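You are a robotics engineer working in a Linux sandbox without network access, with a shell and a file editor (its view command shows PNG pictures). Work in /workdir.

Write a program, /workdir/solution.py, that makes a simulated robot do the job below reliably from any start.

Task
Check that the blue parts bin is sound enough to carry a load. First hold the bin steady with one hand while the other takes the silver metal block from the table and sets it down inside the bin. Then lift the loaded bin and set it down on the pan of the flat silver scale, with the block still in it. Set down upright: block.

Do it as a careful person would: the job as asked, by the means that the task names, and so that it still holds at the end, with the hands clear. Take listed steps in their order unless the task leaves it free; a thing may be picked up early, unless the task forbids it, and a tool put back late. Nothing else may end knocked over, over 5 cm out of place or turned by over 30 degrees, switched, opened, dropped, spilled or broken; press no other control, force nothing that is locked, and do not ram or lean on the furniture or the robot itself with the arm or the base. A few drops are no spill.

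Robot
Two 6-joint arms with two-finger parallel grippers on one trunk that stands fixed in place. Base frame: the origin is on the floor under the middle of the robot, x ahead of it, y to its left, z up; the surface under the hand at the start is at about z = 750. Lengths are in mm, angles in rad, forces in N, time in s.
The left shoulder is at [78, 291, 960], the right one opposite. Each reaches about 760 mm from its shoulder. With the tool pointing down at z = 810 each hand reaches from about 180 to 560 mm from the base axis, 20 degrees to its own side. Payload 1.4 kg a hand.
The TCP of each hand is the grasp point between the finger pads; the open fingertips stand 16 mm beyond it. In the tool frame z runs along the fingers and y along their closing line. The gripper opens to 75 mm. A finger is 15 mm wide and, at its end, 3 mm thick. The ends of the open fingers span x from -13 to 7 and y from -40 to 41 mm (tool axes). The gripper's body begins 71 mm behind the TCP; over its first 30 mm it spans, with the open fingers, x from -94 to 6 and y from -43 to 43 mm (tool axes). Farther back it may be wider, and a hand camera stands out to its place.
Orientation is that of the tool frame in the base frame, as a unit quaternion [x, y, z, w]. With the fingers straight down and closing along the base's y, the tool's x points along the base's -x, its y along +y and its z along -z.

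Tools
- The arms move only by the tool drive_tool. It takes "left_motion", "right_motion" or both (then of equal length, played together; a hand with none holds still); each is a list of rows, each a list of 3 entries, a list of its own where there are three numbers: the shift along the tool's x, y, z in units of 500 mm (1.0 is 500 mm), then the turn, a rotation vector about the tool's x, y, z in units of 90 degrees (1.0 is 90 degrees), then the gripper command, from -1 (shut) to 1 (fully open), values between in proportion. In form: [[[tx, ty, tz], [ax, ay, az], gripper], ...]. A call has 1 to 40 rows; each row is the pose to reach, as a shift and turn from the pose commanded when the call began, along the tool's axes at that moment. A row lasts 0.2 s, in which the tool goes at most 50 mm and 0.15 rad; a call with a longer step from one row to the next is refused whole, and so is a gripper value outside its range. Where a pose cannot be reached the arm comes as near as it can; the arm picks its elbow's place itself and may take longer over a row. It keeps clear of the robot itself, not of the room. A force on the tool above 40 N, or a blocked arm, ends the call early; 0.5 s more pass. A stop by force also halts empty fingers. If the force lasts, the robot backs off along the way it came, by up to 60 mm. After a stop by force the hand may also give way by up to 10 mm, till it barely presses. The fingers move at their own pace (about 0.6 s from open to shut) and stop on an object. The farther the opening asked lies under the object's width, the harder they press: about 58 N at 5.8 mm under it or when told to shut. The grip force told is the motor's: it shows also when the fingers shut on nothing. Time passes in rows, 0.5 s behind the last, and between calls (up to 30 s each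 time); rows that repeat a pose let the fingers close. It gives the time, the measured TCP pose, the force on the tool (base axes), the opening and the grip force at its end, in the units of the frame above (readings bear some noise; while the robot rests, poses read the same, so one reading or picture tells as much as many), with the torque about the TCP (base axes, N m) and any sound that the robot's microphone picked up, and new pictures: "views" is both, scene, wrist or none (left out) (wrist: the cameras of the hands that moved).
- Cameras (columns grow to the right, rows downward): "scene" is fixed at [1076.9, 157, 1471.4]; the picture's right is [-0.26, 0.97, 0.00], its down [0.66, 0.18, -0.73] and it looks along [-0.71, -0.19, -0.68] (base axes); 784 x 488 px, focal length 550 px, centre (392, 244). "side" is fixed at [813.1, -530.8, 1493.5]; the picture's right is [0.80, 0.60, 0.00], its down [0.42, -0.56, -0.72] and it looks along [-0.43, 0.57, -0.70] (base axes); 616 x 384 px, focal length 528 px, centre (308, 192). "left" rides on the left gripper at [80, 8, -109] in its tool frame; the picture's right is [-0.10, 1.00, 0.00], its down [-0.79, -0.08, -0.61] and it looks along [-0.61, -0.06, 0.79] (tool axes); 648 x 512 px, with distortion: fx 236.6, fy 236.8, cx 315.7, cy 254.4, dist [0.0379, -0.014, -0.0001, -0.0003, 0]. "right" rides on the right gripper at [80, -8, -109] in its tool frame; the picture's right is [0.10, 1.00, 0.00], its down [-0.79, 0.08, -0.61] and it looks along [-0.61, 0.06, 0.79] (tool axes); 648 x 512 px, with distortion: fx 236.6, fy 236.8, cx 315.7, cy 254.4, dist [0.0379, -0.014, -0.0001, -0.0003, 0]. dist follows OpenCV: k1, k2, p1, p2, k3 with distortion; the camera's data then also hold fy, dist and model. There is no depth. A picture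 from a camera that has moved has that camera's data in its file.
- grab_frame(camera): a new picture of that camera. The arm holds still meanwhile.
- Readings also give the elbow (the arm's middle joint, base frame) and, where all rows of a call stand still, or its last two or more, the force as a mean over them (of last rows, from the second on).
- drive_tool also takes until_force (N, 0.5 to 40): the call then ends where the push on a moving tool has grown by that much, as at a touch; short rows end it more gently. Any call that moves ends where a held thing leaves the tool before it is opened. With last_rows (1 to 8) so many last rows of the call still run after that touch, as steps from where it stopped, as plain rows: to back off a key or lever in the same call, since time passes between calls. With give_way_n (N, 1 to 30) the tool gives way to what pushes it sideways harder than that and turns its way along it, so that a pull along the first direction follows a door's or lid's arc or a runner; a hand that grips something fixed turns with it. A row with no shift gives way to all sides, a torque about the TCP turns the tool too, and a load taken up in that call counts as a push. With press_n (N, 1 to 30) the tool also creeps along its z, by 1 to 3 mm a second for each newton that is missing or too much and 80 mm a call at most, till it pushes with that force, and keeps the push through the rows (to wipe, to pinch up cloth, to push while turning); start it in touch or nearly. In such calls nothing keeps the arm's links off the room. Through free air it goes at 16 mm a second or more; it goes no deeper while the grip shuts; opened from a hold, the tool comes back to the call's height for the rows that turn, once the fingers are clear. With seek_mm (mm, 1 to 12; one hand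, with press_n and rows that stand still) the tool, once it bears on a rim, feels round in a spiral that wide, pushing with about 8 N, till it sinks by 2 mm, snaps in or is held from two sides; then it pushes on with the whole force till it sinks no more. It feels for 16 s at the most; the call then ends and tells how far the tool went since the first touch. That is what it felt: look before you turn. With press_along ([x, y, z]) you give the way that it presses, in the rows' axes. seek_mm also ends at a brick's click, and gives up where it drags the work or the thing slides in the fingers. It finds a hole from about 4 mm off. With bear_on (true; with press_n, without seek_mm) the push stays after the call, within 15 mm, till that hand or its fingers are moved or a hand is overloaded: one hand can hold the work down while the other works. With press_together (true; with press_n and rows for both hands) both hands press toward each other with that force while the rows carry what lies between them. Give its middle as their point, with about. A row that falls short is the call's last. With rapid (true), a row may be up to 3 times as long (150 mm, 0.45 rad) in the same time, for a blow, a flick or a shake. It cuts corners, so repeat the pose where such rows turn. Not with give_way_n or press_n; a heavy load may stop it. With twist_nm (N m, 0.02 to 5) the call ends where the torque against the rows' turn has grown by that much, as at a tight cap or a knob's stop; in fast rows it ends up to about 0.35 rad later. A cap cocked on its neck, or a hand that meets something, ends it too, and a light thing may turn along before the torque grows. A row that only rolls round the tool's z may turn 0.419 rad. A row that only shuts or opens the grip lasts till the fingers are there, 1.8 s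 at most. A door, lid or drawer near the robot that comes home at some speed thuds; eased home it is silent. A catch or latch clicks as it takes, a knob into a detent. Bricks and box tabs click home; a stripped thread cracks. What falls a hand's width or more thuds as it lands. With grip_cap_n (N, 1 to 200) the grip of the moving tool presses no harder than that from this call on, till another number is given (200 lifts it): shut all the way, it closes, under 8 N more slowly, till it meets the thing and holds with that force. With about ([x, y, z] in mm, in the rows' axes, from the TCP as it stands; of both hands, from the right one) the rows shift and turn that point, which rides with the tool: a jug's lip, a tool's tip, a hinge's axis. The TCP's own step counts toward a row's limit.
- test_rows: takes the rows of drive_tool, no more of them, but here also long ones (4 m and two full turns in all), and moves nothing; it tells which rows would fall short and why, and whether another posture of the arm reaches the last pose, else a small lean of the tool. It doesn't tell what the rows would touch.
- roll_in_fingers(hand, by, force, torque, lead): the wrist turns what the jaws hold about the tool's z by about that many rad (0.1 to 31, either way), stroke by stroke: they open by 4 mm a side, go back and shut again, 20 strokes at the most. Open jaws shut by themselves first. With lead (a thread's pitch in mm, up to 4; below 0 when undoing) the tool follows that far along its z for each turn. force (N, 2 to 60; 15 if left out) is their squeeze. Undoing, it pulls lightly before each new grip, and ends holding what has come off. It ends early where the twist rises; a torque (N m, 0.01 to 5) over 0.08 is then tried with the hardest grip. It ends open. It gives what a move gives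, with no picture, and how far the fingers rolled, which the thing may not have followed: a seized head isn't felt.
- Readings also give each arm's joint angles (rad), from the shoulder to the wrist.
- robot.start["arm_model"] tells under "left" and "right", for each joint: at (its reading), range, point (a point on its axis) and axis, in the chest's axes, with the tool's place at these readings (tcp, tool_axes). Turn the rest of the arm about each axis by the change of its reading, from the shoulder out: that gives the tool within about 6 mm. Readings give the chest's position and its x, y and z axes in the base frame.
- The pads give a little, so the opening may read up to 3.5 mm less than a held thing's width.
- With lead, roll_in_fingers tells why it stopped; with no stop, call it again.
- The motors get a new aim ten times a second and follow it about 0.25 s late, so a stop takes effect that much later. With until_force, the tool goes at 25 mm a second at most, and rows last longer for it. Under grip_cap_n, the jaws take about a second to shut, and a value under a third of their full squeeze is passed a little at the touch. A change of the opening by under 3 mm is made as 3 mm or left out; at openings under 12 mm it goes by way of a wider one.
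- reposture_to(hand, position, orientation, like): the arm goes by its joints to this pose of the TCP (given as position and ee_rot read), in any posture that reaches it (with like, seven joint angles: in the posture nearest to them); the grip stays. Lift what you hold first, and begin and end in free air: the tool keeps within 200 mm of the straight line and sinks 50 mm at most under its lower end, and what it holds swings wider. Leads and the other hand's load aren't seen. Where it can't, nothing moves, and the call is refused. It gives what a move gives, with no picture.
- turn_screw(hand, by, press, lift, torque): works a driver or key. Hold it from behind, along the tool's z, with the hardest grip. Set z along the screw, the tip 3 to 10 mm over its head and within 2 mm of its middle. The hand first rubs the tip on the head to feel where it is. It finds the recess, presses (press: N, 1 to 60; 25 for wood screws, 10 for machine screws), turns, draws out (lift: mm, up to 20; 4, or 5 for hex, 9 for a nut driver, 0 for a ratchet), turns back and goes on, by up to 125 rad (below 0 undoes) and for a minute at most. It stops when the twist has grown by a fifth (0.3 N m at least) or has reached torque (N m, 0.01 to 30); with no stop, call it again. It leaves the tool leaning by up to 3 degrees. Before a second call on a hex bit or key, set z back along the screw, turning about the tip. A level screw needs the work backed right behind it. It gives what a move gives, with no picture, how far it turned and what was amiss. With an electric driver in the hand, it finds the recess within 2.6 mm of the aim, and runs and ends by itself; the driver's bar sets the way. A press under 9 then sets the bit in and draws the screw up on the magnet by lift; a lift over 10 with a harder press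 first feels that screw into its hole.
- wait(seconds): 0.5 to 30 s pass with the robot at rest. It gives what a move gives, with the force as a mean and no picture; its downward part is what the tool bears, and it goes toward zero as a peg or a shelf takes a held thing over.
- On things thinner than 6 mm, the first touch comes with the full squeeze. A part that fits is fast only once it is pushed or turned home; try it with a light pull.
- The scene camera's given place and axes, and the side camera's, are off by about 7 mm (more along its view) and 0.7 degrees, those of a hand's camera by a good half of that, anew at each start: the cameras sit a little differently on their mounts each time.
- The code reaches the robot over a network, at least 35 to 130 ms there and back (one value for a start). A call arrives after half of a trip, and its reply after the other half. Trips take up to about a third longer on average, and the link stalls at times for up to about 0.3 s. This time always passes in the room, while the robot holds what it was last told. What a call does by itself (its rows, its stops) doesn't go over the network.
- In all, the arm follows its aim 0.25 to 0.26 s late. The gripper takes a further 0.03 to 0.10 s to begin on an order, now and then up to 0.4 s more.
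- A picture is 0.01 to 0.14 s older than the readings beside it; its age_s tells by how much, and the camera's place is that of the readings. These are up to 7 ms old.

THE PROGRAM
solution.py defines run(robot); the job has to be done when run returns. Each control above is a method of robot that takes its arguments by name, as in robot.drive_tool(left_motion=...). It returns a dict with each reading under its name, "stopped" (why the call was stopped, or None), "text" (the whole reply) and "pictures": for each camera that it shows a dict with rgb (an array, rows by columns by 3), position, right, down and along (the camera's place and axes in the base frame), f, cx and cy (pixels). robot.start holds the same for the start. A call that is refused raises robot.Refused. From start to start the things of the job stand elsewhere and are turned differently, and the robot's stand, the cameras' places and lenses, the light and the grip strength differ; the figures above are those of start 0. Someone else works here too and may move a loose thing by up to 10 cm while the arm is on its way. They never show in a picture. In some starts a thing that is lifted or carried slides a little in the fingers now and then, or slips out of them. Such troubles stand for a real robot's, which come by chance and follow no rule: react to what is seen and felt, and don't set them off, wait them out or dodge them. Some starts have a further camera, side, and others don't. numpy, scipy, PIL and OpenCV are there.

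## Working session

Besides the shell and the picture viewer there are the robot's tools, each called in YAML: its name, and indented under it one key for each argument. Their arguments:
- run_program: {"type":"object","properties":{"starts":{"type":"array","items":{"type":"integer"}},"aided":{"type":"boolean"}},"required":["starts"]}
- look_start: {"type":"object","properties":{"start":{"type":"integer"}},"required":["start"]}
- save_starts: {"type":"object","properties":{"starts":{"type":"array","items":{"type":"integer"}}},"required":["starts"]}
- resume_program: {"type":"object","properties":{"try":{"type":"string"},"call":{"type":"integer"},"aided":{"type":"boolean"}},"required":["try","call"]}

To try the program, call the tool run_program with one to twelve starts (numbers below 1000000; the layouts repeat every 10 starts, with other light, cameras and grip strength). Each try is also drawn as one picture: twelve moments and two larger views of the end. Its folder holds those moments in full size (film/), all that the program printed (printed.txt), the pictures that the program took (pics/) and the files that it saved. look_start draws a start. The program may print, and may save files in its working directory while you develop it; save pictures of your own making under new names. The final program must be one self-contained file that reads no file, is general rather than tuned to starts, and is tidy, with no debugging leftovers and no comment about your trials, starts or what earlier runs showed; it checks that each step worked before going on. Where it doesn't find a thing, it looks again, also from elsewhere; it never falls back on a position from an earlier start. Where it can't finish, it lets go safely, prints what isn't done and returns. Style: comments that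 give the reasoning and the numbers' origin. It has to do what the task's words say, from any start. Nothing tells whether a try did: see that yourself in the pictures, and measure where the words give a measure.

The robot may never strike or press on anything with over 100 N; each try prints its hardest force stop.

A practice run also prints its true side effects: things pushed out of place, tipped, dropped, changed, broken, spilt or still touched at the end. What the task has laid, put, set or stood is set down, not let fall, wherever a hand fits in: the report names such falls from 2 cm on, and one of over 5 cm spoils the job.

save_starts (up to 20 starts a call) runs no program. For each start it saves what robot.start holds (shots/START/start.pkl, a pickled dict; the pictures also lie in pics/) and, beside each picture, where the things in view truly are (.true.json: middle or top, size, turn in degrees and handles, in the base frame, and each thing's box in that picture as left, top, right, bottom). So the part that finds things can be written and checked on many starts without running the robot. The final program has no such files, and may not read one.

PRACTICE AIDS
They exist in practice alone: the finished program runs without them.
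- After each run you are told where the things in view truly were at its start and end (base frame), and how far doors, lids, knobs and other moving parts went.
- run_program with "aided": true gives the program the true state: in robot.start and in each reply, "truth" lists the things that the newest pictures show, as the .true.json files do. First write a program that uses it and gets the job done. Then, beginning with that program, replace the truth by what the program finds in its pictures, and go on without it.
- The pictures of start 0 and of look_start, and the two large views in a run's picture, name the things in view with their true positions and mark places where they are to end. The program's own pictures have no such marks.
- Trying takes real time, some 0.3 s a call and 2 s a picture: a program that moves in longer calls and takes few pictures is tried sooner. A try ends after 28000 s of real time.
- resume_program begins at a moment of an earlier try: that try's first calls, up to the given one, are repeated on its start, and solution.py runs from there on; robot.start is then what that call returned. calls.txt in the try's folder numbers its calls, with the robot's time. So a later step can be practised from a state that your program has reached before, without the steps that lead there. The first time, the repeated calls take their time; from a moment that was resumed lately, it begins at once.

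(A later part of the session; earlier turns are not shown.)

```bash
cd /workdir && ls && cat build.sh && wc -l src/* && cat src/a_head.py src/b_arm_model.py
```

```text
__pycache__
build.sh
dev.py
devwrap.py
exp2.py
exp3.py
film.py
final_a.py
geo.py
kin_try.py
lib0.py
mkexp.py
mont.py
pics
pmap.py
rp.py
rp2.py
runs
shots
solution.py
src
src_v1
src_v2
src_v3
src_v4
src_v5
src_v6
start0
summ.py
t1.py
t10.py
t11.py
t12.py
t13.py
t14.py
t15.py
t15b.py
t16.py
t17.py
t18.py
t19.py
t2.py
t20.py
t21.py
t22.py
t23.py
t24.py
t25.py
t26.py
t27.py
t28.py
t29.py
t3.py
t30.py
t31.py
t32.py
t33.py
t34.py
t35.py
t36.py
t37.py
t38.py
t39.py
t4.py
t40.py
t41.py
t42.py
t43.py
t44.py
t45.py
t46.py
t47.py
t5.py
t6.py
t7.py
t8.py
t9.py
tplan.py
tr.py
v
cd /workdir; cat src/a_head.py src/b_arm_model.py src/c_plan.py src/d_vision.py src/e_motion.py src/f_job.py "$@" > solution.py; python3 -m py_compile solution.py
  146 src/a_head.py
  150 src/b_arm_model.py
  300 src/c_plan.py
  480 src/d_vision.py
  199 src/e_motion.py
  554 src/f_job.py
 1829 total
"""Load test of the blue parts bin.

One hand grips a side wall of the bin and holds it while the other stands the
metal block inside. The holding hand then carries the bin to the scale.

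Units are mm and rad, in the robot's base frame. A pose is a pair (place, axes):
a point and a rotation matrix whose columns are the thing's own x, y and z.
The frames of bin and scale have their origin under their middle, the block's
is in its middle; the bin's low front and the scale's display lie towards -y.
"""
import itertools
import re
from collections import namedtuple
from copy import copy
from types import SimpleNamespace

import cv2
import numpy as np
from scipy.ndimage import map_coordinates, maximum_filter
from scipy.spatial.distance import cdist
from scipy.spatial.transform import Rotation

DEG = np.pi / 180
UP = np.array([0.0, 0.0, 1.0])
OTHER = {"left": "right", "right": "left"}
TABLE_Z, FULL_OPENING = 750.0, 75.0  # from the robot's description

# Sizes of the things, measured in pictures.
BIN_TOP = np.array([74.5, 117.0])   # half width and length, outside, at the rim
BIN_FOOT = np.array([71.0, 112.5])  # the same at the foot: the walls taper
BIN_HEIGHT, BIN_FRONT_HEIGHT = 125.0, 68.0
BIN_WALL, BIN_FLOOR = 3.0, 4.0      # thicknesses
BIN_POST = 11.0                     # strip of full height on each side of the low front
BIN_LEDGE = 10.0                    # stacking ledge inside the back wall
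BIN_LABEL = np.array([[-59, -114, 21], [59, -114, 21], [59, -114, 61], [-59, -114, 61.0]])  # with 5 mm to spare
BLOCK = np.array([18.0, 18.0, 37.5])  # half sizes
LABEL_RISE = 7.5                      # the label on one of its faces is this far above the middle
LABEL, LABEL_TEXT = np.array([11.0, 6.0]), np.array([9.0, 2.0])  # half sizes
SCALE = np.array([85.0, 110.0])       # half sizes
SCALE_HEIGHT, SCALE_CORNER = 18.0, 20.0
PAN = np.array([0.0, 17.5, SCALE_HEIGHT])  # middle of the plate beyond the display
TARE, TARE_RADIUS = np.array([55.0, -86.0, SCALE_HEIGHT]), 9.0


class Trouble(Exception):
    """A step did not work; the job looks again and goes on from what it sees."""


# ---------------------------------------------------------------- geometry

def turn(vector):
    """Rotation matrix (or matrices) of rotation vector(s)."""
    vector = np.asarray(vector, float)
    return Rotation.from_rotvec(vector.reshape(-1, 3)).as_matrix().reshape(vector.shape + (3,))


def turn_vector(axes):
    return Rotation.from_matrix(axes).as_rotvec()


def yawed(angle):
    return turn(np.multiply.outer(angle, UP))


def standing(x, y, yaw, z=TABLE_Z):
    return np.array([x, y, z], float), yawed(yaw)


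def yaw_of(pose):
    return np.arctan2(pose[1][1, 0], pose[1][0, 0])


def lean_of(pose):
    """Angle between the thing's z and the vertical."""
    return np.arccos(np.clip(pose[1][2, 2], -1, 1))


def is_upright(pose):
    return lean_of(pose) < np.pi / 4


def is_lying(pose):
    return abs(lean_of(pose) - np.pi / 2) < np.pi / 4


def to_world(pose, points):
    return points @ pose[1].T + pose[0]


def to_local(pose, points):
    return (points - pose[0]) @ pose[1]


def compose(outer, inner):
    return to_world(outer, inner[0]), outer[1] @ inner[1]


def inverse(pose):
    return -pose[0] @ pose[1], pose[1].T


def shifted(pose, by):
    return pose[0] + by, pose[1]


def at_height(pose, z):
    return np.r_[pose[0][:2], z], pose[1]


def gap(a, b):
    """Distance and angle between two poses."""
    return np.linalg.norm(a[0] - b[0]), np.linalg.norm(turn_vector(a[1].T @ b[1]))


def differ(a, b, distance, angle):
    """Whether two poses are more than this distance or this angle apart."""
    return np.any(np.greater(gap(a, b), (distance, angle)))


def between(a, b, shares):
    """Poses (as arrays) at these shares of the straight way from a to b."""
    shares = np.asarray(shares, float)[:, None]
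    return a[0] + shares * (b[0] - a[0]), a[1] @ turn(shares * turn_vector(a[1].T @ b[1]))


def tool_axes(heading, tilt):
    """Fingers down with the camera looking along heading, then tipped forward by tilt."""
    return yawed(heading) @ turn(np.multiply.outer(tilt, [0.0, -1.0, 0.0])) @ np.diag([-1.0, 1.0, -1.0])


def box_distance(points, middle, half):
    """Signed distance from an axis-parallel box."""
    q = np.abs(points - middle) - half
    outside = np.maximum(q, 0)
    return np.sqrt(np.einsum("...i,...i", outside, outside)) + np.minimum(q.max(-1), 0)


def ground_distance(pose, points, half):
    """Signed distance, as seen from above, from the rectangle with these half sizes that a thing stands on."""
    return box_distance(to_local(pose, points)[..., :2], 0, half)


def combinations(*choices):
    """One array per argument, together holding every combination."""
    return [grid.ravel() for grid in np.meshgrid(*choices, indexing="ij")]


# ---------------------------------------------------------------- reach and clearance

# Link sizes and joint ranges as robot.start["arm_model"] tells them. The arm is a
# swivel, three parallel hinges (shoulder, elbow, wrist), a wrist yaw and a roll.
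SWIVEL = {"left": np.array([60.0, 300.0, 960.0]), "right": np.array([60.0, -300.0, 960.0])}
SHOULDER_OUT, UPPER_ARM, FOREARM, WRIST_LINK = 20.0, 264.0, 252.3, 74.1
YAW_POINT = np.array([-44.0, 0.0, -166.0])  # where yaw and roll axes cross, tool frame
ELBOW_ZERO, ELBOW_MAX, WRIST_MAX, ROLL_MAX = 0.24, 3.05, 1.53, 2.05
# The plate that carries both arms, and the mast on it (middle, half sizes), from pictures.
TRUNK_BOXES = [([30, 0, 860], [105, 420, 35]), ([0, 0, 1200], [35, 35, 350])]


def posture(hand, places, axes):
    """Inverse kinematics for arrays of tool poses.

    Gives the slack to the nearest limit (in mm; a joint's slack counts 2 mm a
    degree; below zero is out of reach) and balls (centres, radii) along the arm.
    """
    crossing = places + axes @ YAW_POINT
    out = (crossing - SWIVEL[hand]) * [1, 1, 0]
    out /= np.linalg.norm(out, axis=1, keepdims=True)
    along = axes[:, :, 2]
    pitch = np.arctan2((along * out).sum(1), along[:, 2]) % (2 * np.pi)  # from straight up
    wrist_yaw = np.arcsin(np.clip((along * np.cross(UP, out)).sum(1), -1, 1))

    def direction(angle):
        return np.sin(angle)[:, None] * out + np.cos(angle)[:, None] * UP

    shoulder = SWIVEL[hand] + SHOULDER_OUT * out
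    wrist = crossing - WRIST_LINK * direction(pitch)
    ahead, above = ((wrist - shoulder) * out).sum(1), (wrist - shoulder)[:, 2]
    span = np.hypot(ahead, above)
    bend = np.arccos(np.clip((span**2 - UPPER_ARM**2 - FOREARM**2) / (2 * UPPER_ARM * FOREARM), -1, 1))
    raised = np.arctan2(ahead, above) - np.arctan2(FOREARM * np.sin(bend), UPPER_ARM + FOREARM * np.cos(bend))
    elbow = shoulder + UPPER_ARM * direction(raised)
    front, facing = direction(pitch - np.pi / 2), -axes[:, :, 0]
    roll = np.arctan2((np.cross(front, facing) * along).sum(1), (front * facing).sum(1))
    joints = np.min([ELBOW_MAX - ELBOW_ZERO - bend, WRIST_MAX - np.abs(pitch - raised - bend - ELBOW_ZERO),
                     WRIST_MAX - np.abs(wrist_yaw), ROLL_MAX - np.abs(roll)], axis=0)
    slack = np.minimum(UPPER_ARM + FOREARM - span, 2 * joints / DEG)

    links = [shoulder + share * (elbow - shoulder) for share in np.linspace(0, 1, 6)]
    links += [elbow + share * (wrist - elbow) for share in np.linspace(0, 1, 7)[1:]]
    links += [crossing, crossing + 35 * front, crossing + 65 * front]  # the yaw motor stands out in front
    return slack, (np.stack(links, axis=1), np.full(len(links), 40.0))


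def hand_balls(opening):
    """Balls (centres in the tool frame, radii) that fill fingers, body and camera."""
    balls = []
    # A finger is a wedge: 3 mm thick and 15 wide at the tip, 22 thick and 100 wide at its root.
    for z, front, count in ((14, -7, 2), (-2, -21, 2), (-22, -38, 3), (-42, -58, 3), (-61, -86, 5)):
        radius = np.interp(z, [-70, 16], [11, 1.5])
        for x in np.linspace(front, 7 - radius, count):
            balls += [(x, side * (opening / 2 + radius), z, radius) for side in (-1, 1)]
    balls += [(x, y, -85, 16) for x in np.linspace(-80, -8, 4) for y in (-29, 0, 29)]
    balls += [(-44, 0, z, 32) for z in (-115, -140)] + [(-82, 0, -108, 16)]
    balls += [(x, 0, -121, 12) for x in (0, 20, 40, 60)] + [(89, 0, -120, 22)]
    balls = np.array(balls, float)
    return balls[:, :3], balls[:, 3]


def arm_balls(hand, places, axes, opening):
    """The balls of hand and arm in the base frame, for arrays of tool poses."""
    links, link_radii = posture(hand, places, axes)[1]
    centres, radii = hand_balls(opening)
    centres = places[:, None] + centres @ axes.transpose(0, 2, 1)
    return np.concatenate([centres, links], axis=1), np.r_[radii, link_radii]


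def balls_at(hand, tool, opening):
    centres, radii = arm_balls(hand, tool[0][None], tool[1][None], opening)
    return centres[0], radii


def bin_distance(pose, points):
    """Distance of points from the bin's walls."""
    q = to_local(pose, points)
    q[..., 0] = np.abs(q[..., 0])  # the two sides are alike
    (w, l), h = BIN_TOP - BIN_WALL, BIN_HEIGHT / 2
    boxes = [([w, 0, h], [BIN_WALL, l + BIN_WALL, h]),
             ([0, l - BIN_LEDGE / 2, h], [w, BIN_LEDGE / 2 + BIN_WALL, h]),
             ([0, -l, BIN_FRONT_HEIGHT / 2], [w, BIN_WALL, BIN_FRONT_HEIGHT / 2]),
             ([w - BIN_POST / 2, -l, h], [BIN_POST / 2, BIN_WALL, h])]
    return np.min([box_distance(q, *box) for box in boxes], axis=0)


class Room:
    """What a hand has to keep clear of: table, trunk and, where given, bin, block and the other arm."""

    AMPLE = 30.0  # more clearance than this is not worked out

    def __init__(self, bin_pose=None, block=None, other_arm=None, is_bare=None):
        self.bin_pose, self.is_bare = bin_pose, is_bare
        # Each obstacle is a box around it (middle, half sizes) and its distance function.
        self.obstacles = [(*box, lambda q, box=box: box_distance(q, *box)) for box in TRUNK_BOXES]
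        if bin_pose is not None:
            half = np.r_[BIN_TOP, BIN_HEIGHT / 2]
            self.obstacles.append((to_world(bin_pose, half * UP), np.abs(bin_pose[1]) @ half,
                                   lambda q: bin_distance(bin_pose, q)))
        if block is not None:
            self.obstacles.append((block[0], np.abs(block[1]) @ BLOCK,
                                   lambda q: box_distance(to_local(block, q), 0, BLOCK)))
        if other_arm is not None:
            centres, radii = other_arm
            radii = radii + 15  # both arms are off by some mm, and the robot keeps a margin of its own
            low, high = (centres - radii[:, None]).min(0), (centres + radii[:, None]).max(0)
            self.obstacles.append(((low + high) / 2, (high - low) / 2, lambda q: (cdist(q, centres) - radii).min(1)))

    def check(self, hand, places, axes, opening):
        """Slack to the arm's limits and clearance, for arrays of tool poses."""
        centres, radii = arm_balls(hand, places, axes, opening)
        gaps = centres[..., 2] - TABLE_Z + 8  # fingertips may work close to the table
        for middle, half, distance in self.obstacles:
            near = (np.abs(centres - middle) - half).max(-1) < radii + self.AMPLE
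            gaps[near] = np.minimum(gaps[near], distance(centres[near]))
        return posture(hand, places, axes)[0], np.minimum((gaps - radii).min(1), self.AMPLE)

    def check_lift(self, hand, places, axes, opening, rise):
        """The worst slack and clearance on a vertical way of this length above each pose."""
        slack = np.minimum(posture(hand, places, axes)[0], posture(hand, places + rise * UP, axes)[0])
        clearance = np.full(len(slack), self.AMPLE)
        for share in (0, 0.25, 0.5, 1):
            alive = (slack > 0) & (clearance > 0)
            if alive.any():
                found = self.check(hand, places[alive] + share * rise * UP, axes[alive], opening)[1]
                clearance[alive] = np.minimum(clearance[alive], found)
        return slack, clearance

    def clutter_cost(self, hand, places, axes, opening):
        """Grows with the parts of a leaning hand that come within 70 mm of table not seen to be bare."""
        if self.is_bare is None:
            return 0
        centres, radii = arm_balls(hand, places, axes, opening)
        risky = centres[..., 2] - radii < TABLE_Z + 70
        risky[risky] = ~self.is_bare(centres[risky] * [1, 1, 0] + TABLE_Z * UP)
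        return 1.5 * np.sqrt(risky @ radii / 20)

    def check_way(self, hand, poses, opening):
        """The worst slack and clearance on straight lines through these poses."""
        legs = [between(a, b, np.linspace(0, 1, 9)[1:]) for a, b in zip(poses, poses[1:])]
        slack, clearance = self.check(hand, *map(np.concatenate, zip(*legs)), opening)
        return slack.min(), clearance.min()


def shortfall(value, enough, least):
    """Cost of a margin: none from enough on, 1 at the least allowed, infinite below it."""
    cost = np.clip((enough - value) / (enough - least), 0, 1) ** 2
    return np.where(value >= least, cost, np.inf)
```

```bash
cd /workdir && cat src/c_plan.py
```

```text
# ---------------------------------------------------------------- planning

WALL_OPENING = 44.0   # fingers this far apart go over the wall: 20 mm spare a side
WALL_DEPTH = 24.0     # TCP under the rim; deeper, the leaning hand's body would meet the rim
WALL_RISE = 65.0      # from here above the grip the fingertips are 30 mm clear of the rim
CARRY_HEIGHT = 52.0   # bin's foot over the table: 31 mm over the tare button
BLOCK_OPENING = 66.0  # 15 mm spare a side
LOOSE_OPENING = 52.0  # to let go of the block between the bin's walls
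BLOCK_DEPTH = 14.0    # TCP under the block's top: the whole pads bear, the body stays over the rim
OVER_RIM = 24.0       # the carried block's foot passes this high over the rim
BLOCK_RISE = BIN_HEIGHT + OVER_RIM
LOW_RISE = 35.0       # enough for a block that stays away from the bin
REGRIP_COST = 8.0     # of a hold that will not do for carrying as well
DETOUR_COST = 30.0    # of setting the block down elsewhere first
CAMERA = np.array([80.0, 0.0, -109.0])  # on the hand, tool frame
BEST_SIGHT = 0.25     # off the tool's z: the picture begins at -0.16 rad, the fingertips come in at 0.57
# A free hand waits here, out of the other's way, with its camera on bin and scale.
PARK = {hand: (np.array([330.0, side * 310.0, 1010.0]), tool_axes(-side * 0.7, 0.7))
        for hand, side in (("left", 1), ("right", -1))}


def by_cost(cost, poses, most=None):
    """(cost, pose) of those among arrays of poses that are possible, best first."""
    return [(cost[k], (poses[0][k], poses[1][k])) for k in np.argsort(cost)[:most] if np.isfinite(cost[k])]


def loader_for(scale):
    """The hand that is meant to load the block: the one on the scale's side will hold and carry."""
    return "right" if scale[0][1] > 0 else "left"


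def tare_clearance(scale, places, axes):
    """Gap between the tare button and the foot of the bin, for arrays of bin poses."""
    button = ((to_world(scale, TARE) - places)[:, None] @ axes)[:, 0, :2]
    return box_distance(button, 0, BIN_FOOT) - TARE_RADIUS


def plan_goal(hand, grip, bin_pose, scale):
    """Cost and pose of the best place on the pan for a bin held at grip (tool pose in the bin's frame).

    The bin is longer than the pan, and would cover the tare button in most headings;
    so it is turned, and shifted off the pan's middle as little as the button and the reach allow.
    """
    shifts = np.arange(-42.0, 43.0, 6.0)
    dx, dy, swing = combinations(shifts, shifts, np.arange(-120, 121, 7.5) * DEG)
    places = to_world(scale, PAN + np.c_[dx, dy, 0 * dx])
    axes = yawed(yaw_of(bin_pose) + swing)
    cost = (np.hypot(dx, dy) / 25) ** 2 + 3 * shortfall(tare_clearance(scale, places, axes), 32, 17) + 0.2 * swing**2
    keep = np.isfinite(cost)
    places, axes, cost = places[keep], axes[keep], cost[keep]
    tool = places + axes @ grip[0], axes @ grip[1]
    # The loaded arm sags, so its command has to reach higher than the tool gets.
    slack = np.minimum(posture(hand, *tool)[0], posture(hand, tool[0] + 45 * UP, tool[1])[0])
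    cost = cost + 3 * shortfall(slack, 35, 8)
    best = cost.argmin()
    return cost[best], (places[best], axes[best])


def plan_leg(hand, grip, here, goal, scale, is_bare):
    """The bin's pose after the next 75 mm or so of its way to goal.

    The way may bend once, to keep the bin from over its neighbours and from over
    the tare button: it would press that if it were to slip.
    """
    # Here a pose is x, y and the turn from here; 100 mm count as much as 1 rad.
    end = np.r_[(goal[0] - here[0])[:2], 100 * turn_vector(goal[1] @ here[1].T)[2]]
    offsets = np.transpose(combinations(*[np.arange(-100.0, 101.0, 25.0)] * 3))
    bends, shares = end / 2 + offsets, np.linspace(0, 1, 7)[1:, None, None]
    way = np.concatenate([shares * bends, bends + shares * (end - bends)]).reshape(-1, 3)
    places, axes = here[0] + way * [1, 1, 0], yawed(way[:, 2] / 100) @ here[1]
    rim = np.array([bin_point(*np.roll([side, along], k), 0)
                    for k in (0, 1) for side in (-1.1, 1.1) for along in np.linspace(-1, 1, 5)])
    clutter = 1 - is_bare((places[:, None] + rim @ axes.transpose(0, 2, 1)) * [1, 1, 0] + TABLE_Z * UP).mean(1)
    button = np.clip(1 - tare_clearance(scale, places, axes) / 17, 0, 1)
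    slack = posture(hand, places + axes @ grip[0] + 30 * UP, axes @ grip[1])[0]  # the command is above the sagging tool
    risk = (6 * button + 10 * clutter + np.clip(5 - slack / 4, 0, None) ** 2).reshape(2, len(shares), -1).mean(1)
    lengths = np.linalg.norm([bends, end - bends], axis=2)
    bend_cost = np.where(offsets.any(1), np.where(lengths[0] > 25, 20, np.inf), 0)  # a bend has to be worth it
    best = ((lengths * (1 + risk)).sum(0) + bend_cost).argmin()
    leg = bends[best] if offsets[best].any() else end
    leg = leg / np.ceil(np.linalg.norm(leg) / 80)
    return here[0] + leg * [1, 1, 0], yawed(leg[2] / 100) @ here[1]


def plan_grips(hand, bin_pose, block):
    """Grips on the bin's side walls, as (cost, tool pose in the bin's frame), best first.

    The hand leans in the plane of the wall: the scale is beyond the reach of one that points down.
    """
    side, way, back, tilt = combinations([-1, 1], [-1, 1], [-30.0, 0.0, 18.0, 30.0, 42.0, 60.0],
                                         np.array([0, 20, 35, 45, 52, 58, 64]) * DEG)
    wall = np.interp(BIN_HEIGHT - WALL_DEPTH, [0, BIN_HEIGHT], [BIN_FOOT[0], BIN_TOP[0]]) - BIN_WALL / 2
    places = np.c_[side * wall, -way * back, np.full(len(side), BIN_HEIGHT - WALL_DEPTH)]
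    axes = tool_axes(way * np.pi / 2, tilt)
    room = Room(bin_pose, block, balls_at(OTHER[hand], PARK[OTHER[hand]], FULL_OPENING))
    slack, clearance = room.check_lift(hand, to_world(bin_pose, places), bin_pose[1] @ axes, WALL_OPENING, WALL_RISE)
    # The inner finger must not shut on the post or the ledge at the wall's end; its back is 7 mm from the TCP.
    end = BIN_TOP[1] - BIN_WALL - BIN_LEDGE * (way < 0) - back - WALL_DEPTH * np.tan(tilt) - 7 / np.cos(tilt)
    # Away from the middle the load twists the wall between the pads.
    cost = 2 * shortfall(slack, 35, 8) + 2 * shortfall(clearance, 12, 3) + 2 * shortfall(end, 32, 16) + (back / 45) ** 2
    return by_cost(cost + 0.5 * tilt**2, (places, axes))


def plan_carries(bin_pose, block, scale):
    """Grips of both hands, as (cost, hand, grip, cost of carrying to the pan by it)."""
    return [(cost, hand, grip, plan_goal(hand, grip, bin_pose, scale)[0])
            for hand in OTHER for cost, grip in plan_grips(hand, bin_pose, block)]


def plan_carry(bin_pose, block, scale):
    """The hand and the grip that carry the bin to the pan best; None and None if there are none."""
    options = [(cost + carry, hand, grip) for cost, hand, grip, carry in plan_carries(bin_pose, block, scale)
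               if np.isfinite(carry)]
    return min(options, key=lambda option: option[0], default=[None] * 3)[1:]


def plan_picks(hand, block, room):
    """Grips on the block, as (cost, tool pose in the block's frame), best first.

    One that lies or stands on its head is taken by a hand that leans so far that it can give it a quarter turn.
    """
    slants = np.array([45, 52, 58, 65, 78, 90, 102, 115, 122, 128, 135])
    tilts = np.array([-15, 0, 15, 25, 35, 45]) if is_upright(block) else np.r_[slants, -slants]
    quarter, tilt = combinations(np.arange(4), tilts * DEG)
    axes = tool_axes(quarter * np.pi / 2, tilt)
    # The TCP is off the middle towards the hand; across by 4 mm, to keep the fingertips off the ground.
    places = -np.sign(axes[:, :, 2].round(6)) * ([0, 0, BLOCK[2] - BLOCK_DEPTH] if is_upright(block) else [4, 4, 12])
    rise = BLOCK_RISE if is_upright(block) else LOW_RISE + 2 * BLOCK[0]
    tool = to_world(block, places), block[1] @ axes
    slack, clearance = room.check_lift(hand, *tool, BLOCK_OPENING, rise)
    cost = 2 * shortfall(slack, 35, 8) + 4 * shortfall(clearance, 25, 4) + room.clutter_cost(hand, *tool, BLOCK_OPENING)
    return by_cost(cost + np.arccos(np.clip(-tool[1][:, 2, 2], -1, 1)) ** 2, (places, axes))


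def spot_costs(hand, hold, places, axes, room):
    """What it costs to set the block down at arrays of poses; hold is the tool's pose in the block's frame."""
    tool = places + axes @ hold[0], axes @ hold[1]
    slack, clearance = room.check_lift(hand, *tool, LOOSE_OPENING, BLOCK_RISE)
    # Stretched out with the block, the arm's command lies up to 25 mm farther out than the tool.
    return 4 * shortfall(slack, 50, 8) + 4 * shortfall(clearance, 25, 7) + room.clutter_cost(hand, *tool, LOOSE_OPENING)


def plan_spots(hand, hold, bin_pose, grip, room):
    """Upright block poses in the bin, as (cost, pose), best first."""
    x, y, yaw = combinations(np.arange(-24.0, 25.0, 12.0), np.arange(-66.0, 67.0, 22.0), np.arange(0, 360, 15) * DEG)
    places, axes = to_world(bin_pose, np.c_[x, y, np.full(len(x), BIN_FLOOR + BLOCK[2])]), bin_pose[1] @ yawed(yaw)
    # In line with the carrying hand and near to it, the block twists that grip least.
    twist = ((y - grip[0][1]) / 90) ** 2 + ((x - grip[0][0]) / 200) ** 2
    walls = shortfall(bin_distance(bin_pose, places) - np.hypot(*BLOCK[:2]), 28, 12)
    return by_cost(spot_costs(hand, hold, places, axes, room) + 2 * walls + twist, (places, axes), 12)


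def block_way(block, spot, bin_pose):
    """The block's poses on its way: straight up, across, and over the spot. It rises over the rim only near the bin."""
    track = between(block, spot, np.linspace(0, 1, 12))[0]
    rise = BLOCK_RISE if ground_distance(bin_pose, track, BIN_TOP).min() < 65 else LOW_RISE
    return [at_height(pose, TABLE_Z + rise + BLOCK[2]) for pose in (block, spot)]


def plan_transfer(hand, block, bin_pose, room, spots_for):
    """Cost, hold and spot of the best way for this hand to take the block to one of spots_for(hold)."""
    best = np.inf, None, None
    for pick_cost, hold in plan_picks(hand, block, room):
        if pick_cost >= best[0]:
            break
        for spot_cost, spot in spots_for(hold):
            if pick_cost + spot_cost >= best[0]:
                break
            way = [compose(pose, hold) for pose in block_way(block, spot, bin_pose)]
            if min(room.check_way(hand, way, 2 * BLOCK[0])) > 5:
                best = pick_cost + spot_cost, hold, spot
    return best


def plan_loading(hand, block, bin_pose, grip, room):
    """Cost, hold and spot for standing the block in the bin that the other hand holds at grip."""
    if not is_upright(block):
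        return np.inf, None, None
    return plan_transfer(hand, block, bin_pose, room, lambda hold: plan_spots(hand, hold, bin_pose, grip, room))


def plan_hold(bin_pose, block, scale):
    """Cost, hand and grip for holding the bin so that the other hand can load the block, or at least get at it."""
    options = sorted(((cost + min(carry, REGRIP_COST), hand, grip) for cost, hand, grip, carry
                      in plan_carries(bin_pose, block, scale)), key=lambda option: option[0])
    able = {hand: bool(plan_picks(OTHER[hand], block, Room(bin_pose))) for hand in OTHER}
    best = np.inf, None, None
    for cost, hand, grip in options:
        if cost + 1.5 >= best[0]:  # loading seldom costs less, so the rest cannot win
            break
        room = Room(bin_pose, other_arm=balls_at(hand, compose(bin_pose, grip), BIN_WALL))
        picks = able[hand] and plan_picks(OTHER[hand], block, room)
        if picks:
            cost += min(plan_loading(OTHER[hand], block, bin_pose, grip, room)[0], DETOUR_COST + picks[0][0])
            if cost < best[0]:
                best = cost, hand, grip
    return best


def plan_clearing(hand, loader, block, bin_pose, room):
    """Cost, hold and spot for taking the block to a place that is handy for the loader and has bare table around it.

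    It is stood up there if one grip can do that. Else it is laid across the loader's arm,
    its top outwards, so that the wide range of the wrist's yaw can stand it up next.
    """
    places = np.transpose(combinations(np.arange(150, 620, 30), np.arange(-480, 481, 30), [TABLE_Z]))
    around = np.transpose(combinations(*[np.arange(-60, 61, 10)] * 2, [0]))
    places = places[room.is_bare(places[:, None] + around[np.linalg.norm(around, axis=1) <= 60]).mean(1) > 0.97]
    out = (places - SWIVEL[loader])[:, :2]
    handy = np.linalg.norm(out, axis=1) - 290  # from the middle of the reach of a hand that points down
    place_cost = (np.linalg.norm(places - block[0], axis=1) / 200) ** 2 + (handy / 60) ** 2
    for roomy in ground_distance(bin_pose, places, BIN_TOP), box_distance(places, *TRUNK_BOXES[0]) - 30:
        place_cost += 3 * shortfall(roomy, 150, 70)
    index, yaw = combinations(np.argsort(place_cost)[:30], np.arange(0, 360, 20) * DEG)
    outwards = np.sign(SWIVEL[loader][1]) * np.sin(yaw - np.arctan2(out[index, 1], out[index, 0]))
    second_grip = 25 - 10 * outwards

    def spots_for(hold):
        ways = [(0, BLOCK[2], np.eye(3))]
        if not is_upright(block):
            up = -np.sign(hold[1][:, 2].round(6)) * [1, 1, 0]  # lying, the face towards the hand is up
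            ways.append((second_grip, BLOCK[0], np.array([UP, np.cross(up, UP), up])))
        spots = []
        for extra, height, axes in ways:
            poses = places[index] + height * UP, yawed(yaw) @ axes
            spots += by_cost(extra + place_cost[index] + spot_costs(hand, hold, *poses, room), poses, 12)
        return sorted(spots, key=lambda spot: spot[0])

    return plan_transfer(hand, block, bin_pose, room, spots_for)


def plan_shift(grips, bin_pose, block, scale, is_bare):
    """A hand and grip out of grips (cost, hand, grip), and the pose on bare table that it is to carry the bin to.

    That is clearly farther from the block or nearer to the loader, unless the bin has to come off the scale.
    All three are None if there is no such place.
    """
    level = standing(*bin_pose[0][:2], yaw_of(bin_pose))
    shifts = np.transpose(combinations(*[np.arange(-255.0, 256.0, 15.0)] * 2, [0]))
    foot = np.transpose(combinations(*(np.linspace(-half, half, 15) for half in BIN_FOOT + 15), [0]))
    foot = to_world(level, foot) + shifts[:, None]
    free = (is_bare(foot).mean(1) > 0.97) & (ground_distance(scale, foot, SCALE).min(1) > 10)
    roomy = [ground_distance(level, block[0] - share * shifts, BIN_TOP) for share in np.linspace(0, 1, 9)]
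    if roomy[0][0] < -BLOCK[0] / 2:  # the block rides along
        roomy = np.full_like(roomy, np.inf)
    free &= np.min(roomy, axis=0) >= np.minimum(roomy[0], 70)  # the bin must not pass over it
    # Beyond these distances from their shoulders the hands get in each other's way. Room round the block goes first.
    loader = loader_for(scale)
    far = sum(np.maximum(np.linalg.norm((level[0] + shifts - SWIVEL[hand])[:, :2], axis=1) - limit, 0) ** 2
              for hand, limit in ((OTHER[loader], 550), (loader, 490))) / np.where(roomy[0] < 80, 100, 50) ** 2
    cost = np.linalg.norm(shifts, axis=1) / 150 - np.minimum(roomy[-1], 180) / 40 + far
    free &= differ(bin_pose, level, 1, DEG) | (cost < cost[len(cost) // 2] - 0.3)
    best = np.inf, None, None, None
    for grip_cost, hand, grip in grips:
        place, axes = compose(level, grip)
        slack = [posture(hand, place + shifts + rise * UP, np.tile(axes, (len(shifts), 1, 1)))[0]
                 for rise in (0, CARRY_HEIGHT + 45)]
        total = np.where(free, grip_cost + cost + shortfall(np.min(slack, axis=0), 35, 8), np.inf)
        if total.min() < best[0]:
            best = total.min(), hand, grip, shifted(level, shifts[total.argmin()])
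    return best[1:]


def plan_view(hand, target, side, room):
    """Tool poses, as (cost, pose), whose camera sees target as nearly from the direction side as can be."""
    heading, tilt, aside, distance = combinations(np.arange(-150, 151, 30) * DEG, np.arange(-0.6, 1.0, 0.3),
                                                  [-0.6, 0.0, 0.6], [190.0, 250.0, 330.0])
    axes = tool_axes(heading, tilt)
    sight = np.einsum("nij,nj->ni", axes, np.c_[np.full(len(aside), -np.tan(BEST_SIGHT)), aside, np.ones(len(aside))])
    sight /= np.linalg.norm(sight, axis=1, keepdims=True)
    places = target - distance[:, None] * sight - axes @ CAMERA
    slack, clearance = room.check(hand, places, axes, FULL_OPENING)
    cost = 6 * (1 + sight @ side) + (distance / 400) ** 2 + shortfall(slack, 35, 10) + shortfall(clearance, 30, 20)
    cost += shortfall(places[:, 2] - TABLE_Z, 150, 120)  # over whatever else lies about
    if room.bin_pose is not None:
        cost[np.isfinite(bin_hits(room.bin_pose, target, -sight))] = np.inf
    return by_cost(cost, (places, axes), 10)


def plan_look(hand, tool, target, rise, next_rise, room, opening):
    """A tool pose this much higher, with a free way down to next_rise, whose camera has target clear of the fingers."""
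    behind = tool[1][:, 0] * [1, 1, 0] / np.linalg.norm(tool[1][:2, 0])
    options = []
    for back, upright in itertools.product(rise * np.array([-0.3, 0, 0.3, 0.6, 0.9]), (-0.5, -0.25, 0, 0.25, 0.5)):
        pose = tool[0] + rise * UP + back * behind, tool[1] @ turn([0, upright, 0])
        x, _, z = to_local(pose, target) - CAMERA
        slack, clearance = room.check_way(hand, [shifted(tool, next_rise * UP), pose], opening)
        cost = ((np.arctan2(-x, z) - BEST_SIGHT) / 0.3) ** 2 + max(0, 25 - slack) / 5 + max(0, 20 - clearance) / 3
        options.append((cost + (220 * upright / rise) ** 2 + (back / rise) ** 2 / 4, pose))
    return min(options, key=lambda option: option[0])[1]


def plan_route(hand, start, goal, room, opening):
    """Tool poses by which an empty hand gets to goal: directly, else higher up, else by way of its parking pose."""
    high = [at_height(pose, max(pose[0][2], PARK[hand][0][2])) for pose in (start, goal)]
    routes = [via + [goal] for via in ([], high[:1], high[1:], high, [PARK[hand]], [high[0], PARK[hand], high[1]])]
    margins = [min(*room.check_way(hand, [start] + route, opening), 20) - len(route) for route in routes]
    return routes[int(np.argmax(margins))] if max(margins) > -5 else None
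```

```bash
cd /workdir && cat src/e_motion.py
```

```text
# ---------------------------------------------------------------- arms and cameras

ROW_TIME, MAX_ROWS = 0.2, 40  # from the description of drive_tool, as are the units below
SHIFT_UNIT, TURN_UNIT = 500.0, np.pi / 2
FREE, CAREFUL, GENTLE = 200.0, 110.0, 55.0  # top speeds in mm/s
RADIAN = 330.0                              # a turn of 1 rad counts as this many mm
HANGING_LAG, MOST_LAG = 45.0, 125.0         # with the bin off the ground the tool hangs 50 to 95 mm from its aim
# How far off a camera may be, from the robot's description; each match of it with the others narrows that.
HAND_LEEWAY, FIXED_LEEWAY, LEAST_LEEWAY = spread(9, 3 * DEG), spread(6, 0.6 * DEG), spread(1.5, 0.15 * DEG)


def way_length(a, b):
    distance, angle = gap(a, b)
    return max(distance, RADIAN * angle)


class Link:
    """The robot, with its latest readings and the pictures taken since."""

    def __init__(self, robot):
        self.robot = robot
        self.reply = robot.start
        self.pictures = dict(robot.start["pictures"])

    def drive(self, hand, rows):
        try:
            self.reply = self.robot.drive_tool(**{hand + "_motion": rows}, views="none")
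        except self.robot.Refused as refusal:
            raise Trouble(f"the {hand} arm refused a move: {refusal}")
        self.pictures = {}

    def reposture(self, hand, pose):
        """Command a pose outright, in the arm's present posture. Tells whether the robot agreed."""
        quaternion = Rotation.from_matrix(pose[1]).as_quat().tolist()
        try:
            self.reply = self.robot.reposture_to(hand=hand, position=pose[0].tolist(), orientation=quaternion,
                                                 like=self.reply[hand + "_joint angles"])
        except self.robot.Refused:
            return False
        self.pictures = {}
        return True

    def picture(self, camera):
        if camera not in self.pictures:
            self.pictures[camera] = self.robot.grab_frame(camera=camera)["pictures"][camera]
        return self.pictures[camera]


class Arm:
    """One arm. Three poses matter: the commanded one (aim), the one read, and the true one.

    The joints are soft, so a load pulls the read pose centimetres off the aim. The true
    pose is a few degrees and mm off the read one; the hand's camera tells by how much.
    """

    def __init__(self, link, hand):
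        self.link, self.hand = link, hand
        self.aim = self.read
        self.error, self.leeway = np.zeros(6), HAND_LEEWAY
        self.asked_opening = FULL_OPENING
        self.grip = None     # the tool's pose in the frame of what it grips
        self.refuge = None   # where to put that thing in case of trouble, as long as it is off the ground

    @property
    def read(self):
        reply = self.link.reply
        return np.array(reply[self.hand + "_position"]), Rotation.from_quat(reply[self.hand + "_ee_rot"]).as_matrix()

    @property
    def pose(self):
        return corrected(self.read, self.error, self.read[0])

    @property
    def held_pose(self):
        return compose(self.pose, inverse(self.grip))

    @property
    def opening(self):
        return self.link.reply[self.hand + "_opening"]

    @property
    def has_lost_it(self):
        return self.grip is not None and self.opening < 1  # empty fingers read 0, on the bin's wall about 3

    def held_turned(self, angle):
        """The held thing's pose, had it turned between the pads by this angle."""
        return compose((self.pose[0], self.pose[1] @ turn([0, angle, 0])), inverse(self.grip))

    def balls(self):
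        return balls_at(self.hand, self.pose, self.opening)

    def set_aim(self, aim):
        """Command this aim outright. Rows count from the robot's own aim, which is not told and may have gone astray."""
        self.aim = aim
        self.link.reposture(self.hand, aim)

    def arrive(self, way):
        """Note where a move of the aim through these poses ended, and raise what went wrong. Tells if it was whole."""
        stopped = self.link.reply["stopped"]
        short = re.search(r"out of reach.*?row (\d+)", self.link.reply["text"])  # this ends a call as well
        if stopped:
            self.set_aim(self.read)
        elif short:  # the row before that one could be reached, and bears the load
            self.set_aim([self.aim, *way][int(short[1]) - 1])
        else:
            self.aim = way[-1]
        if self.has_lost_it:
            raise Trouble(f"it slipped out of the {self.hand} hand")
        if stopped:
            raise Trouble(f"the {self.hand} arm stopped: {stopped}")
        return not short

    def drive(self, aim, speed, rest=1):
        """Take the aim along a straight line, easing in and out, and rest there for some rows."""
        length = way_length(self.aim, aim)
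        # The hand's error changes with posture: after 400 mm it is as good as unknown.
        self.leeway = np.minimum(self.leeway + HAND_LEEWAY * length / 400, HAND_LEEWAY)
        count = int(np.pi / 2 * length / (speed * ROW_TIME)) + 1
        shares = np.r_[(1 - np.cos(np.pi * np.arange(1, count + 1) / count)) / 2, np.ones(rest)]
        way, fingers = list(zip(*between(self.aim, aim, shares))), 2 * self.asked_opening / FULL_OPENING - 1
        for first in range(0, len(way), MAX_ROWS):
            part = way[first:first + MAX_ROWS]
            steps = [compose(inverse(self.aim), pose) for pose in part]
            rows = [[(shift / SHIFT_UNIT).tolist(), (turn_vector(axes) / TURN_UNIT).tolist(), fingers]
                    for shift, axes in steps]
            self.link.drive(self.hand, rows)
            if not self.arrive(part):
                break
        if way_length(self.aim, aim) > 45:  # a smaller miss is left to the checks of the step in hand
            raise Trouble(f"the {self.hand} hand can't reach so far")

    @property
    def lag(self):
        return gap(self.aim, self.read)[0]

    def aim_for(self, goal, lead):
        """The aim that takes the tool to a true pose; with lead, it stays as far ahead of the tool as it is now."""
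        place, axes = goal[0] - self.error[:3], turn(-self.error[3:]) @ goal[1]
        return (place + self.aim[0] - self.read[0], self.aim[1] @ self.read[1].T @ axes) if lead else (place, axes)

    def move(self, goal, speed, lead=False):
        """Go to a true pose."""
        if lead and self.lag > MOST_LAG:
            self.set_aim(self.read)
            raise Trouble(f"something holds the {self.hand} hand back")
        aim = self.aim_for(goal, lead)
        # drive_tool may take the sag under the bin for a blocked arm, and then lets it drop by that much.
        # So short steps of a hanging load go by the joints, with the check above in place of that one.
        if lead and self.lag > HANGING_LAG and way_length(self.aim, aim) < 60 and self.link.reposture(self.hand, aim):
            self.arrive([aim])
        else:
            self.drive(aim, speed)

    def settle(self, goal, within, tries=3):
        """Lead the aim by what is still missing, till the tool is within (mm, rad) of a true pose."""
        for _ in range(tries):
            if not differ(self.pose, goal, *within):
                return
            self.move(goal, GENTLE, lead=True)

    def set_opening(self, opening):
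        self.asked_opening = opening
        self.drive(self.aim, GENTLE, rest=4)  # the fingers take up to 0.4 s to begin and 0.6 s to shut


class Cameras:
    """Makes views of the latest pictures, and keeps what is learnt about the cameras' errors."""

    def __init__(self, link, arms):
        self.link, self.arms = link, arms
        self.fixed = [camera for camera in link.pictures if camera not in arms]
        self.mounts = {camera: SimpleNamespace(error=np.zeros(6), leeway=FIXED_LEEWAY) for camera in self.fixed} | arms

    def view(self, camera):
        mount = self.mounts[camera]
        pivot = mount.read[0] if camera in self.arms else None
        view = View(camera, self.link.picture(camera), mount.error, mount.leeway, pivot)
        for arm in self.arms.values():
            centres, radii = arm.balls()
            view.hide(centres, radii + (7 if arm is mount else 15))  # a hand's own place in its picture is better known
        return view

    def views(self, *arms):
        """The views of the fixed cameras and of these hands."""
        return [self.view(camera) for camera in self.fixed + [arm.hand for arm in arms]]

    def forget(self, fixed_too):
        """Learn the errors anew; a false match may have spoilt them."""
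        for camera, mount in self.mounts.items():
            if camera in self.arms or fixed_too:
                mount.error, mount.leeway = np.zeros(6), HAND_LEEWAY if camera in self.arms else FIXED_LEEWAY

    def adopt(self, sighting):
        for view in sighting.views:
            mount = self.mounts[view.camera]
            mount.error, mount.leeway = view.error, np.maximum(mount.leeway / 2, LEAST_LEEWAY)
        return sighting.pose
```

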